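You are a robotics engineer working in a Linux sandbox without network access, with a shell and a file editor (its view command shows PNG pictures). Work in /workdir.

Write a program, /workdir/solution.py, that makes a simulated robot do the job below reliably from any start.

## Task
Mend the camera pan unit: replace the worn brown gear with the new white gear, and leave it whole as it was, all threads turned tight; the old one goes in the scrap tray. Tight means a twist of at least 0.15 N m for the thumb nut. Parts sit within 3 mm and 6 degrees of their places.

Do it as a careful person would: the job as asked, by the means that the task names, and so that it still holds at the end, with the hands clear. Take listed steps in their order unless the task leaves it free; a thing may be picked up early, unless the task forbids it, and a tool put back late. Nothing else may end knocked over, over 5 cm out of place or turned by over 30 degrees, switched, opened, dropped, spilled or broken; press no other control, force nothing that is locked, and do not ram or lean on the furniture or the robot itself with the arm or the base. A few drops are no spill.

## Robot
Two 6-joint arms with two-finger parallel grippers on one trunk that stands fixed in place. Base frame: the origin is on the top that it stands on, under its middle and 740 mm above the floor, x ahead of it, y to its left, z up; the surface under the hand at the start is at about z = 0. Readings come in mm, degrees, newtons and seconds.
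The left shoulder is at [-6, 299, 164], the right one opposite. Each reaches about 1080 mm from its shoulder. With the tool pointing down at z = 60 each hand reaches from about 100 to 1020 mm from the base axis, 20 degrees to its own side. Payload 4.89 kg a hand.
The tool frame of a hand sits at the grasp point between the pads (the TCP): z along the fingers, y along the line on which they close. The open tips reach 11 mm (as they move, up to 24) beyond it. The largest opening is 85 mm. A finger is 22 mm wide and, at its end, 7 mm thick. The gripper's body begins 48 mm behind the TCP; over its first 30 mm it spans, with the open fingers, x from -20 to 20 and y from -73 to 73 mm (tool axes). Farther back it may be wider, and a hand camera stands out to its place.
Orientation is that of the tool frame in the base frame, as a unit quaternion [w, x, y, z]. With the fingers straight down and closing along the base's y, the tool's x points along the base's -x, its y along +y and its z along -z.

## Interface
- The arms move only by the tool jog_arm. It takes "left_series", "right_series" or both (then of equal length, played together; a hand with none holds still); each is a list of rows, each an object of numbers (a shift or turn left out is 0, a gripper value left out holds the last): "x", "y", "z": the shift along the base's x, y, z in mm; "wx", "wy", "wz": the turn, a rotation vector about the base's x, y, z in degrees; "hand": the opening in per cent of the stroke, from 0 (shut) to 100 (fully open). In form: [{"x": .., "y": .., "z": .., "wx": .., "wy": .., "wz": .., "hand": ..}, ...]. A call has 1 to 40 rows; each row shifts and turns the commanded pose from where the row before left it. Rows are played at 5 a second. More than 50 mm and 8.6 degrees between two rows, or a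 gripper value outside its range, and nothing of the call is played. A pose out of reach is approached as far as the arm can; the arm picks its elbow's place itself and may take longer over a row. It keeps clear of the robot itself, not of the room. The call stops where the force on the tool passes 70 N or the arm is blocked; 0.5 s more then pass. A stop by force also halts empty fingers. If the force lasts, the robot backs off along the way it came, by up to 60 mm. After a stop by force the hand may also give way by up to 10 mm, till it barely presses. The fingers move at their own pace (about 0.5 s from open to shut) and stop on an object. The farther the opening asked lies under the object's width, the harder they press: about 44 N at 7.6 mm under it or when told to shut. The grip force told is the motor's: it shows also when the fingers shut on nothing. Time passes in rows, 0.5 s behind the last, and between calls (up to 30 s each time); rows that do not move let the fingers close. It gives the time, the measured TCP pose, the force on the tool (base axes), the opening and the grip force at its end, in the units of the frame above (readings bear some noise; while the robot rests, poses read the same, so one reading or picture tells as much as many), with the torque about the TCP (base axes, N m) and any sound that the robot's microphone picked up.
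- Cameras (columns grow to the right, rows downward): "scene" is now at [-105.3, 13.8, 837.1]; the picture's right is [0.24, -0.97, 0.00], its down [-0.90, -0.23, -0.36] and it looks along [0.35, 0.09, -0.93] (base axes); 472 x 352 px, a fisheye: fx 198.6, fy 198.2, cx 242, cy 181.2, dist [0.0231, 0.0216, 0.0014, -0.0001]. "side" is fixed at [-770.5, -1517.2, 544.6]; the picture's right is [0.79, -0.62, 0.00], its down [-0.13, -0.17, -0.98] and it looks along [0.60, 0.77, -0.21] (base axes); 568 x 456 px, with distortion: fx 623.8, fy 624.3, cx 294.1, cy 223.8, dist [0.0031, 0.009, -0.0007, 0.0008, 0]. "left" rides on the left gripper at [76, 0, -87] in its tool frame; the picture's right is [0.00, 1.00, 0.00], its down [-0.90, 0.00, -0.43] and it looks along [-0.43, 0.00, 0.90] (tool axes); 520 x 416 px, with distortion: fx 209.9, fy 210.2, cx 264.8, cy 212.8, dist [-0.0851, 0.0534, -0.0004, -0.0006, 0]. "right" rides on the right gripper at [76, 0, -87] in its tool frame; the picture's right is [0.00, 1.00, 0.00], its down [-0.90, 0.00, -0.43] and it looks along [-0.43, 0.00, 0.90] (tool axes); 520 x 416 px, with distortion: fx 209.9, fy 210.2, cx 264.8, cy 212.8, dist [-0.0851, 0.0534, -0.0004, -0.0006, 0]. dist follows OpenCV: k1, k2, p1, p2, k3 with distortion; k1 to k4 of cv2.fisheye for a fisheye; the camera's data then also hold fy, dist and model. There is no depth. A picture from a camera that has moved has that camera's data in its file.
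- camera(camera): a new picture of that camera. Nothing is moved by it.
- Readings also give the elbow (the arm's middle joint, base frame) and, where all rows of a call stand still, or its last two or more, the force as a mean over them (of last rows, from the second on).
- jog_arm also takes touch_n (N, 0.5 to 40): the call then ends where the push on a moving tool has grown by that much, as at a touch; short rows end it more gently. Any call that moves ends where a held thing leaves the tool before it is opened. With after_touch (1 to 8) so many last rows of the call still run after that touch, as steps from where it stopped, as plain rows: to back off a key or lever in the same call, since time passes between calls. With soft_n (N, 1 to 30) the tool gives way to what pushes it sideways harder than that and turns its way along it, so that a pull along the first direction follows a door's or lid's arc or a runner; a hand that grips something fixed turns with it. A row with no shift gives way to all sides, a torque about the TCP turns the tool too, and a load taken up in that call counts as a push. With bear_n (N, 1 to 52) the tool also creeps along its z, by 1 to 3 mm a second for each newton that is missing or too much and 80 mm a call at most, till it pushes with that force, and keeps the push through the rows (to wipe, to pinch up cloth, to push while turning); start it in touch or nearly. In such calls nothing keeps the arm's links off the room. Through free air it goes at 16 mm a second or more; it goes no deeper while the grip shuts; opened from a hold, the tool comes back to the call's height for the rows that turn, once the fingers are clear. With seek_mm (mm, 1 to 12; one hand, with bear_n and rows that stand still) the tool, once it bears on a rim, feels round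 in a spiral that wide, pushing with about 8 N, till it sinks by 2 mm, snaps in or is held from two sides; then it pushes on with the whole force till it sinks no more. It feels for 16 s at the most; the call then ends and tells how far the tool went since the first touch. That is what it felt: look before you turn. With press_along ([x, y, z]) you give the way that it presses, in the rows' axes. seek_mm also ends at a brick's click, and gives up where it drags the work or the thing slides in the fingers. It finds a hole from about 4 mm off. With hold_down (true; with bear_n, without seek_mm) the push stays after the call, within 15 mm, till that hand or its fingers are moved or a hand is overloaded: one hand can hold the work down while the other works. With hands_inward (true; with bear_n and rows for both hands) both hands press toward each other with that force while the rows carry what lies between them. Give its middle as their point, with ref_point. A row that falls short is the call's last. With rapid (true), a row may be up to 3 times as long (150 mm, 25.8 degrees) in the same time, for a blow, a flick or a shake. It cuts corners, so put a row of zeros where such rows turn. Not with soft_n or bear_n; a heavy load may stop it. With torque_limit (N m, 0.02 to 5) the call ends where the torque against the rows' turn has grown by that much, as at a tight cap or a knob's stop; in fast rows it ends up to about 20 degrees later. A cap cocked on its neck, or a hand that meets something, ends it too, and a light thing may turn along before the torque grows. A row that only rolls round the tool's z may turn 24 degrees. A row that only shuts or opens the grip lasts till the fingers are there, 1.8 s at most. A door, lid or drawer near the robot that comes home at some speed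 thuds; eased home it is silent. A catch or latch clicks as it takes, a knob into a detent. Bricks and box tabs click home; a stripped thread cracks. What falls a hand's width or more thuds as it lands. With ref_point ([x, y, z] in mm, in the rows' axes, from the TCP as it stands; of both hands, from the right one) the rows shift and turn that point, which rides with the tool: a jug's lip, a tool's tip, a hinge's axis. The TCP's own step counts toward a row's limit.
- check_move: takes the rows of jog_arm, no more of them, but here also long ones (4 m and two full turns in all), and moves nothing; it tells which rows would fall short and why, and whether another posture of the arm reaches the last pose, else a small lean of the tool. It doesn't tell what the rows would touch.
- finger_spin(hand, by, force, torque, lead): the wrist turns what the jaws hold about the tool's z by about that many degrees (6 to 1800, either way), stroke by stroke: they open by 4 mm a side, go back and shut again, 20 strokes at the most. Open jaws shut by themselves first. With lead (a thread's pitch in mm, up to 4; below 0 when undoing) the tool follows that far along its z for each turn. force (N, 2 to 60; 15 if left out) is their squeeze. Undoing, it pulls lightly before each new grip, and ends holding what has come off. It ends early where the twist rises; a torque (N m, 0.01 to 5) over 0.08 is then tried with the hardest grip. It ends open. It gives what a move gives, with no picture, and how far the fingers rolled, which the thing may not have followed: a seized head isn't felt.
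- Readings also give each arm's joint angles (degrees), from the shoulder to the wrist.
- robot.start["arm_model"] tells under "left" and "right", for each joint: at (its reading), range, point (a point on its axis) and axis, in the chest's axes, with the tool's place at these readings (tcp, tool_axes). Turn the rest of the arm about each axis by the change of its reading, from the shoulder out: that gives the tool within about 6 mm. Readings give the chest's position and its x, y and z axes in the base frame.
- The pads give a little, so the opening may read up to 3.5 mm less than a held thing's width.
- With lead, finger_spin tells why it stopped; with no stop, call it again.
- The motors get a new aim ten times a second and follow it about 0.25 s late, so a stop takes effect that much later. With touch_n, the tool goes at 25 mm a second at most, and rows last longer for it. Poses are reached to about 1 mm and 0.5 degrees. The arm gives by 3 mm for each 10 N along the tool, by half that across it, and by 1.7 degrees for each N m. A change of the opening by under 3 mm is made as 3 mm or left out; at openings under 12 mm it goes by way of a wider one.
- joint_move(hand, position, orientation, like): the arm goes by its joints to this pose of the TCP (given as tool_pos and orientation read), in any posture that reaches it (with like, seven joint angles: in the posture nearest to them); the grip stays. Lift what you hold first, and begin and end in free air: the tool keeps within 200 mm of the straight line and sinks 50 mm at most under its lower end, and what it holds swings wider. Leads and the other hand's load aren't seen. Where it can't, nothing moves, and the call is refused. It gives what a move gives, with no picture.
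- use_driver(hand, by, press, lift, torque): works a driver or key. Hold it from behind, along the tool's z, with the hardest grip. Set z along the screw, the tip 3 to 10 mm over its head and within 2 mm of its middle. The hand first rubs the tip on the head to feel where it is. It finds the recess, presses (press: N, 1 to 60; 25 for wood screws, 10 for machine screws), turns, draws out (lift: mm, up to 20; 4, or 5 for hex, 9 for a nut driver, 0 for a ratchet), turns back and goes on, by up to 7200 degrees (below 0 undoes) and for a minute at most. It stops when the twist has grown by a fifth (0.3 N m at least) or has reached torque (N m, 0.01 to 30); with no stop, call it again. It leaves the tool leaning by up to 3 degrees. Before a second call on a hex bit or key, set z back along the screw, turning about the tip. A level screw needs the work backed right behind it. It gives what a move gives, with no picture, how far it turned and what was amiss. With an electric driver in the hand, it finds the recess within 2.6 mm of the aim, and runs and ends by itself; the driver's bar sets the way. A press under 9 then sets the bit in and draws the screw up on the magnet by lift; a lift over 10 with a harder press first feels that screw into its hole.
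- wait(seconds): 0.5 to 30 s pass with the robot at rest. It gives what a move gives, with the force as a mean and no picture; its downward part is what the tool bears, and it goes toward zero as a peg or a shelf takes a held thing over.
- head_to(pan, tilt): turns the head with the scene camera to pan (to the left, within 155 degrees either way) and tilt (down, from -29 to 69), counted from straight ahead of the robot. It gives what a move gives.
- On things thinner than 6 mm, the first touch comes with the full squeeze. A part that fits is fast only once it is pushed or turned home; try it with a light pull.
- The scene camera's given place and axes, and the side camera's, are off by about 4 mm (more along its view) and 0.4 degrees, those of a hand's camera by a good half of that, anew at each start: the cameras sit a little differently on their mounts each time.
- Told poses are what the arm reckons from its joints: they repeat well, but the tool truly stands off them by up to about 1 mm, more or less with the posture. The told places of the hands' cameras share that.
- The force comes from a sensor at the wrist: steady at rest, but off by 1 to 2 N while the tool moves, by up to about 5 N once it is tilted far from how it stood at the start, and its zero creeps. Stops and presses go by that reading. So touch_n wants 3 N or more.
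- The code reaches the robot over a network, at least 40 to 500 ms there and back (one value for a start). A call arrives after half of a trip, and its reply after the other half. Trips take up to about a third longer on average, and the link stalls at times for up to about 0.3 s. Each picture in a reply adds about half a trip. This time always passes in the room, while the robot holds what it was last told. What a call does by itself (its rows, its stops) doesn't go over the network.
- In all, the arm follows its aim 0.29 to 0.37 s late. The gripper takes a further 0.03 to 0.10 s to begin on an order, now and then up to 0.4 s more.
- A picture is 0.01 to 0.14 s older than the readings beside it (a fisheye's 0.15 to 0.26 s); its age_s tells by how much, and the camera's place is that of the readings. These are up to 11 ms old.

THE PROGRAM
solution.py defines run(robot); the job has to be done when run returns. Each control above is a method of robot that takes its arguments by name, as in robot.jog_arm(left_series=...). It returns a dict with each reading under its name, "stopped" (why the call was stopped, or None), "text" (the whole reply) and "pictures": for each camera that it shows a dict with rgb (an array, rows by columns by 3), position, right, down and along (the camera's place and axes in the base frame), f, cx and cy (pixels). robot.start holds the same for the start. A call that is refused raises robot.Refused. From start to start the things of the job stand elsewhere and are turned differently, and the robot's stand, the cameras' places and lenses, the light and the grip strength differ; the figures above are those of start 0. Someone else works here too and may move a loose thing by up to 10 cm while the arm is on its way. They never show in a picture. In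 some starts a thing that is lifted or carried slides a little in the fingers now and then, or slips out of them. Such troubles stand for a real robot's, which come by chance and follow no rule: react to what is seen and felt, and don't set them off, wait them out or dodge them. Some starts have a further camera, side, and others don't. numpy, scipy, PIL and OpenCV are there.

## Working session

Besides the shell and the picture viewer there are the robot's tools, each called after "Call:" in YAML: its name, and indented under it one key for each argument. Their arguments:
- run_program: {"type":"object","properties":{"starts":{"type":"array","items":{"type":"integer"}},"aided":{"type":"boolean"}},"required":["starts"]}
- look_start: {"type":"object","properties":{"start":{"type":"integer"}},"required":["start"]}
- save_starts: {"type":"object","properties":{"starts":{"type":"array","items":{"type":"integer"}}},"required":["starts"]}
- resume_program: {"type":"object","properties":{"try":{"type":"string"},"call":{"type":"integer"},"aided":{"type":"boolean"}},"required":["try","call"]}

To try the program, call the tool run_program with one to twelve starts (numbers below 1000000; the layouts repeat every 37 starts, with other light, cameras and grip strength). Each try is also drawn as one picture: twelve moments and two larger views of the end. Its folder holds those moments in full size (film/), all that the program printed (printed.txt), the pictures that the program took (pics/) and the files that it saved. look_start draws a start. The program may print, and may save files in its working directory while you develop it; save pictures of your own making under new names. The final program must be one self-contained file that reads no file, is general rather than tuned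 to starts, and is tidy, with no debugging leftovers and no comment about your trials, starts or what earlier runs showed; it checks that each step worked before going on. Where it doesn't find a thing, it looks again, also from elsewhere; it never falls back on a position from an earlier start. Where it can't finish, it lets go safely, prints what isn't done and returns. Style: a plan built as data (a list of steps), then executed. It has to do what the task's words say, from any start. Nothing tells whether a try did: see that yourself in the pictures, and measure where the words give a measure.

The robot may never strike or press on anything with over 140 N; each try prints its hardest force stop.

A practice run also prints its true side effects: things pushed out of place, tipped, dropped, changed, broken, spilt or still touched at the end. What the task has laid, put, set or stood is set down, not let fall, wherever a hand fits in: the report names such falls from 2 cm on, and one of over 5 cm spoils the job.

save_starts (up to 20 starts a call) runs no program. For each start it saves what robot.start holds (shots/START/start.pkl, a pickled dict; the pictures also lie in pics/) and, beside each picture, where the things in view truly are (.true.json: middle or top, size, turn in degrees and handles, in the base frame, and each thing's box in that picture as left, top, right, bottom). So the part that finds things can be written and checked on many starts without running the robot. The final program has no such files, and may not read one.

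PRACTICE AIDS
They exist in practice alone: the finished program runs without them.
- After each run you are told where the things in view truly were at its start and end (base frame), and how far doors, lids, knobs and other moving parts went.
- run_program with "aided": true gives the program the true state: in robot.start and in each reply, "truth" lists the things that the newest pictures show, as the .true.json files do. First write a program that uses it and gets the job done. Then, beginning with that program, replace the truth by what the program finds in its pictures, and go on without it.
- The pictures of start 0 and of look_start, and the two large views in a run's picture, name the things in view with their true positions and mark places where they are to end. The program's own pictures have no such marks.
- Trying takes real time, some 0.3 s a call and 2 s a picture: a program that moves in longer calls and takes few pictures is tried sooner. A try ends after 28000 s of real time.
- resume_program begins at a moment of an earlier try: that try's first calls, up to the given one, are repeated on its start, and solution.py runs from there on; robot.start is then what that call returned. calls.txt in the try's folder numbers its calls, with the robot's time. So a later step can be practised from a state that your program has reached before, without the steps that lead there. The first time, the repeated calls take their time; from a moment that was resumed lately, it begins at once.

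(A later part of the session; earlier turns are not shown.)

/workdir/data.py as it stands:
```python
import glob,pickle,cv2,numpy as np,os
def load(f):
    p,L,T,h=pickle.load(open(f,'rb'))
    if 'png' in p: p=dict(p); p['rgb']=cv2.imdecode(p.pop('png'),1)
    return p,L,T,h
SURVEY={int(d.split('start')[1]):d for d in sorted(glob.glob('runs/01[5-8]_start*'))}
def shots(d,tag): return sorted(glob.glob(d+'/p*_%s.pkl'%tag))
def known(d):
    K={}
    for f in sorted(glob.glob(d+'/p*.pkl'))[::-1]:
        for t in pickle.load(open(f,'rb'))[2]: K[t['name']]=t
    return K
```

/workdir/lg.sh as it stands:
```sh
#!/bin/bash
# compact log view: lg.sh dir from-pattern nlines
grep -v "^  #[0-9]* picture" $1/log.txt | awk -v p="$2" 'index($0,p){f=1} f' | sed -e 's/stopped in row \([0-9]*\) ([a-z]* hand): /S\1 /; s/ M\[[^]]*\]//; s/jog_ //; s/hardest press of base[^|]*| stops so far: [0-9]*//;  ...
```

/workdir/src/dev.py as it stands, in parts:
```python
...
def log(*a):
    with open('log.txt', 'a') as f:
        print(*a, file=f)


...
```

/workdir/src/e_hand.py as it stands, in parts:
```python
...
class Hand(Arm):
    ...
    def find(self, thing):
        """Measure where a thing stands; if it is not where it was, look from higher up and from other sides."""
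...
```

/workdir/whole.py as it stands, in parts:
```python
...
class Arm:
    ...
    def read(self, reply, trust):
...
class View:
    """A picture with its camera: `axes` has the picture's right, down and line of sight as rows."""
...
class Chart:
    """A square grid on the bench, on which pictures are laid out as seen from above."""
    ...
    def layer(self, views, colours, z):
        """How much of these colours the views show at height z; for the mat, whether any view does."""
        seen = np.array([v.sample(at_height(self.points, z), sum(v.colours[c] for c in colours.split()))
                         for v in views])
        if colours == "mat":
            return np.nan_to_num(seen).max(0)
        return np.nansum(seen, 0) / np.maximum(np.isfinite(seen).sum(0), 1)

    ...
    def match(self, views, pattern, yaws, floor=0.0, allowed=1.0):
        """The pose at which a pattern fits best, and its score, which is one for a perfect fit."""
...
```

```bash
cd /workdir && cat > err.py <<'E'
"""errors of find() against the truth (truth is rounded to 1 mm)"""
import sys,re,numpy as np,collections
E=collections.defaultdict(list)
for d in sys.argv[1:]:
    L=open(d+'/log.txt').read().split('\n')
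    for i,l in enumerate(L):
        m=re.match(r'   > find (.*) \(([-\d.]+) ([-\d.]+) yaw ([-\d.]+) z ([-\d.]+)',l)
        if not m: continue
        best=None
        for t in L[i+1:i+4]:
            k=re.match(r'     T (.*) \[([-\d.]+), ([-\d.]+), ([-\d.]+)\] ([-\d.]+)',t)
            if not k: break
            c=np.array([float(k[2]),float(k[3])]); y=float(k[5])
            if 'study' in m[1]: c+=5.5*np.array([-np.sin(np.radians(y)),np.cos(np.radians(y))])
            e=np.array([float(m[2]),float(m[3])])-c
            if best is None or np.linalg.norm(e)<best[0]: best=(np.linalg.norm(e),(float(m[4])-y+180)%360-180)
        if best: E[m[1][:14]].append(best)
for k,v in E.items():
    v=np.array(v); print('%-15s n=%3d  mean %.2f max %.2f   yaw rms %.2f max %.2f'%(k,len(v),v[:,0].mean(),v[:,0].max(),np.sqrt((v[:,1]**2).mean()),np.abs(v[:,1]).max()))
E
python3 err.py runs/026*; for s in 53 59 67; do ./lg.sh runs/026_start$s "== fit new" 8 220 | grep "#"; done; ./lg.sh runs/026_start53 "== fit blue" 9 220 | grep "#";./lg.sh runs/026_start67 "== fit blue" 9 220 | grep "#"
```

```text
pan unit        n=154  mean 0.76 max 1.56   yaw rms 0.39 max 0.60
scrap tray      n=  6  mean 1.12 max 1.58   yaw rms 176.35 max 179.00
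worn brown gea  n=  6  mean 0.76 max 1.26   yaw rms 2.32 max 5.59
new white gear  n=  7  mean 0.41 max 0.61   yaw rms 134.22 max 180.00
blue gear       n= 11  mean 0.60 max 0.87   yaw rms 0.61 max 0.86
brass output g  n=  3  mean 0.78 max 0.98   yaw rms 0.39 max 0.50
spacer          n=  3  mean 0.98 max 1.25   yaw rms 0.59 max 0.85
bearing plate   n=  8  mean 1.82 max 3.45   yaw rms 1.21 max 1.97
thumb nut at t  n=  4  mean 0.96 max 1.20   yaw rms 89.60 max 179.18
study camera    n=  2  mean 0.87 max 1.14   yaw rms 0.13 max 0.14
  #195 612s l [260.5, -81.1, 185.1] yaw -75.8 F[-0.4, -1.1, 0.9] w12.4  
  #196 613s l [260.5, -81.6, 132.0] yaw -75.7 F[-0.6, 0.3, 2.1] w12.4  
  #198 614s l [260.9, -81.6, 127.8] yaw -75.7 F[-0.1, 0.0, 1.5] w12.4  
  #199 622s l [260.6, -81.1, 79.2] yaw -75.7 F[0.8, -0.3, 1.9] w12.4 {'touch_n': 3.5} S35 TOUCH
  #200 623s l [260.6, -81.1, 79.2] yaw -75.7 F[0.6, 0.0, 1.8] w30.0  
  #201 624s l [260.8, -81.5, 185.0] yaw -75.7 F[0.1, -0.4, 0.1] w30.0  
  #203 628s l [328.7, -35.7, 174.6] yaw 14.2 F[0.3, -0.5, 1.4] w30.0  
  #194 627s r [262.6, -45.6, 184.9] yaw -117.5 F[0.5, -0.3, -0.4] w12.4  
  #195 628s r [263.1, -45.3, 131.8] yaw -117.5 F[0.5, -0.8, 0.1] w12.4  
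  #197 629s r [262.1, -45.3, 127.8] yaw -117.5 F[0.4, -0.4, 0.3] w12.4  
  #198 632s r [262.8, -45.0, 113.5] yaw -117.5 F[0.2, -0.8, -0.2] w12.4 {'touch_n': 3.5} S12 TOUCH
  #199 641s r [261.5, -44.7, 78.5] yaw -117.5 F[1.7, -0.2, 0.4] w12.4 {'bear_n': 5, 'seek_mm': 4} the right tool went since the first touch: [-1.0, 0.2, 0.0] | S2 it sank and bears again, or is held from two sides
  #200 643s r [261.5, -44.7, 78.5] yaw -117.5 F[1.1, -0.2, 0.6] w12.4 {'touch_n': 3.5} S3 TOUCH
  #201 644s r [261.5, -44.7, 78.5] yaw -117.5 F[0.8, -0.5, 0.2] w30.4  
  #221 769s l [207.3, -210.7, 184.7] yaw -127.5 F[0.2, 0.1, 0.0] w12.0  
  #222 771s l [207.9, -210.0, 131.7] yaw -127.4 F[0.2, -0.2, 0.0] w12.0  
  #224 773s l [207.8, -210.6, 128.0] yaw -127.4 F[0.4, -0.2, -0.1] w12.0  
  #225 778s l [208.2, -211.3, 97.7] yaw -127.4 F[0.7, -1.0, -0.5] w12.0 {'touch_n': 3.5}  | S23 TOUCH
  #226 781s l [208.3, -211.5, 85.1] yaw -127.4 F[0.4, -0.3, -0.1] w12.0 {'bear_n': 4, 'soft_n': 1} 
  #227 784s l [208.3, -211.3, 77.8] yaw -127.4 F[0.5, -0.4, 0.5] w12.0 {'touch_n': 3.5}  | S9 TOUCH
  #228 786s l [208.3, -211.3, 77.7] yaw -127.4 F[0.6, -0.2, 0.1] w30.0  
  #221 649s l [255.2, -52.6, 184.9] yaw -75.7 F[1.2, -0.9, 0.8] w12.4  
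  #222 650s l [254.3, -53.0, 131.4] yaw -75.8 F[0.3, 0.0, 1.3] w12.4  
  #224 651s l [254.1, -53.1, 127.1] yaw -75.8 F[0.2, 0.0, 1.4] w12.4  
  #225 652s l [254.2, -53.1, 128.3] yaw -75.8 F[0.4, 0.0, 1.0] w12.4  
  #226 655s l [254.3, -53.3, 114.1] yaw -75.8 F[0.6, -0.9, 1.2] w12.4 {'touch_n': 3.5} S12 TOUCH
  #227 659s l [253.7, -52.3, 99.5] yaw -75.8 F[0.5, -0.8, 2.0] w12.4 {'bear_n': 5, 'seek_mm': 4} the left tool went since the first touch: [-0.4, 0.7, -14.4] | S2 it sank and bears again, or is held from two sides
  #228 662s l [253.7, -52.5, 86.7] yaw -75.8 F[0.9, -0.7, 1.7] w12.4 {'touch_n': 3.5} S12 TOUCH
  #229 663s l [253.7, -52.5, 86.7] yaw -75.8 F[0.9, -0.6, 1.7] w30.0  
  #249 816s l [190.7, -234.6, 184.6] yaw -127.4 F[-0.1, -0.2, 0.1] w12.3  
  #250 818s l [190.8, -233.6, 132.0] yaw -127.5 F[0.1, 0.0, -0.2] w12.3  
  #252 820s l [190.7, -234.8, 127.8] yaw -127.5 F[0.3, -0.4, -0.1] w12.3  
  #253 821s l [191.8, -233.9, 127.9] yaw -127.5 F[0.3, 0.0, -0.2] w12.3  
  #254 824s l [191.2, -234.2, 114.3] yaw -127.5 F[-0.4, -0.7, 0.5] w12.3 {'touch_n': 3.5}  | S12 TOUCH
  #255 834s l [189.9, -234.9, 86.8] yaw -127.4 F[1.0, -0.8, 0.3] w12.3 {'bear_n': 5, 'seek_mm': 4} the left tool went since the first touch: [-1.0, -0.5, 0.0] |  | S2 it sank and bears again, or is held from two sides
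  #256 836s l [189.9, -234.9, 86.8] yaw -127.4 F[0.8, -0.4, 0.1] w12.3 {'touch_n': 3.5}  | S3 TOUCH
  #257 837s l [189.9, -234.9, 86.7] yaw -127.4 F[0.4, -0.5, -0.4] w30.0  
```

```bash
cd /workdir && cp -r src old/src_026 && python3 - <<'E'
import numpy as np
def elbow(p):
    dx,dy=p[0]-60,p[1]-420; r=np.hypot(dx,dy); hd=np.arctan2(dy,dx)+np.arcsin(134/r)
    rad=np.sqrt(r*r-134**2)-100; dz=p[2]+78; d=np.hypot(rad,dz)
    a=np.arctan2(dz,rad)+np.arccos((425**2+d*d-392**2)/(2*425*d)); e=425*np.cos(a)
    return e,420+e*np.sin(hd)-6.5*np.cos(hd)
rest=np.array([64,146,680.])
for w in [(200,100,420),(280,60,420),(300,100,480),(320,100,420),(320,120,450),(340,140,450)]:
    print(w,[round(elbow(rest+t*(np.array(w)-rest))[1]) for t in np.linspace(0,1,8)])
for r in (245,280,320,360,400,440,480):
    print(r,[round(elbow((60+r,420,z))[0]) for z in (135,185,280,330,380,450)],round(-1.22*(478-r)))
E
python3 - <<'E'
import sys; sys.path.insert(0,'/workdir')
from ov import *
for s in range(37):
    d=SURVEY[s]
    vs=[View(load(shots(d,t)[0])[0]) for t in['scene','idleL','idleR']]
    out=[]
    for sub in (vs,vs[1:],vs[:2],vs[::2]):
        ch=Chart((200,0),800,5)
        m=ch.layer(sub,'mat',0.)
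        prof=m[np.abs(ch.points[:,0,0]-250)<60].mean(0)
        k=np.r_[-np.ones(10),np.ones(10),np.zeros(226),np.ones(10),-np.ones(10)]
        out.append(ch.points[0,np.convolve(prof,k,'same').argmax(),1])
    print(s,out,out[0]+615,end=' | ')
E
```

```text
(200, 100, 420) [469, 497, 514, 524, 529, 530, 528, 523]
(280, 60, 420) [469, 491, 500, 502, 499, 492, 482, 469]
(300, 100, 480) [469, 486, 493, 493, 489, 482, 474, 463]
(320, 100, 420) [469, 492, 501, 501, 496, 488, 477, 464]
(320, 120, 450) [469, 490, 498, 498, 493, 485, 475, 464]
(340, 140, 450) [469, 491, 498, 497, 490, 481, 469, 458]
245 [-269, -283, -285, -277, -266, -243] -284
280 [-215, -235, -246, -242, -233, -212] -242
320 [-157, -182, -201, -200, -193, -175] -193
360 [-103, -132, -156, -158, -153, -137] -144
400 [-55, -84, -112, -115, -112, -98] -95
440 [-11, -39, -68, -73, -71, -58] -46
480 [30, 4, -25, -31, -30, -17] 2
0 [np.float64(-20.0), np.float64(-20.0), np.float64(-15.0), np.float64(-20.0)] 595.0 | 1 [np.float64(30.0), np.float64(30.0), np.float64(35.0), np.float64(30.0)] 645.0 | 2 [np.float64(-115.0), np.float64(-115.0), np.float64(-115.0), np.float64(-115.0)] 500.0 | 3 [np.float64(-60.0), np.float64(-65.0), np.float64(-60.0), np.float64(-60.0)] 555.0 | 4 [np.float64(30.0), np.float64(30.0), np.float64(30.0), np.float64(30.0)] 645.0 | 5 [np.float64(-15.0), np.float64(-20.0), np.float64(-5.0), np.float64(-15.0)] 600.0 | 6 [np.float64(-15.0), np.float64(-20.0), np.float64(-15.0), np.float64(-15.0)] 600.0 | 7 [np.float64(-55.0), np.float64(-60.0), np.float64(-55.0), np.float64(-55.0)] 560.0 | 8 [np.float64(-105.0), np.float64(-110.0), np.float64(-105.0), np.float64(-105.0)] 510.0 | 9 [np.float64(-15.0), np.float64(-15.0), np.float64(-15.0), np.float64(-20.0)] 600.0 | 10 [np.float64(30.0), np.float64(30.0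), np.float64(35.0), np.float64(30.0)] 645.0 | 11 [np.float64(-20.0), np.float64(-20.0), np.float64(-20.0), np.float64(-25.0)] 595.0 | 12 [np.float64(-20.0), np.float64(-20.0), np.float64(-15.0), np.float64(-20.0)] 595.0 | 13 [np.float64(-20.0), np.float64(-20.0), np.float64(-15.0), np.float64(-20.0)] 595.0 | 14 [np.float64(-115.0), np.float64(-115.0), np.float64(-115.0), np.float64(-115.0)] 500.0 | 15 [np.float64(30.0), np.float64(25.0), np.float64(35.0), np.float64(30.0)] 645.0 | 16 [np.float64(20.0), np.float64(20.0), np.float64(30.0), np.float64(20.0)] 635.0 | 17 [np.float64(-15.0), np.float64(-15.0), np.float64(-15.0), np.float64(-15.0)] 600.0 | 18 [np.float64(-20.0), np.float64(-20.0), np.float64(-20.0), np.float64(-25.0)] 595.0 | 19 [np.float64(-25.0), np.float64(-15.0), np.float64(-20.0), np.float64(-25.0)] 590.0 | 20 [np.float64(120.0), np.float64(115.0), np.float64(120.0), np.float64(120.0)] 735.0 | 21 [np.float64(-20.0), np.float64(-20.0), np.float64(-15.0), np.float64(-25.0)] 595.0 | 22 [np.float64(-20.0), np.float64(-20.0), np.float64(-15.0), np.float64(-20.0)] 595.0 | 23 [np.float64(-60.0), np.float64(-60.0), np.float64(-60.0), np.float64(-65.0)] 555.0 | 24 [np.float64(25.0), np.float64(25.0), np.float64(30.0), np.float64(25.0)] 640.0 | 25 [np.float64(-115.0), np.float64(-115.0), np.float64(-115.0), np.float64(-115.0)] 500.0 | 26 [np.float64(-15.0), np.float64(-15.0), np.float64(-10.0), np.float64(-15.0)] 600.0 | 27 [np.float64(-60.0), np.float64(-65.0), np.float64(-60.0), np.float64(-55.0)] 555.0 | 28 [np.float64(-20.0), np.float64(-20.0), np.float64(-10.0), np.float64(-20.0)] 595.0 | 29 [np.float64(-20.0), np.float64(-25.0), np.float64(-15.0), np.float64(-20.0)] 595.0 | 30 [np.float64(-110.0), np.float64(-110.0), np.float64(-110.0), np.float64(-115.0)] 505.0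 | 31 [np.float64(-15.0), np.float64(-15.0), np.float64(-10.0), np.float64(-20.0)] 600.0 | 32 [np.float64(-15.0), np.float64(-15.0), np.float64(-10.0), np.float64(-15.0)] 600.0 | 33 [np.float64(-20.0), np.float64(-20.0), np.float64(-15.0), np.float64(-20.0)] 595.0 | 34 [np.float64(-20.0), np.float64(-20.0), np.float64(-15.0), np.float64(-20.0)] 595.0 | 35 [np.float64(-115.0), np.float64(-105.0), np.float64(-115.0), np.float64(-120.0)] 500.0 | 36 [np.float64(30.0), np.float64(25.0), np.float64(50.0), np.float64(30.0)] 645.0 | 
```

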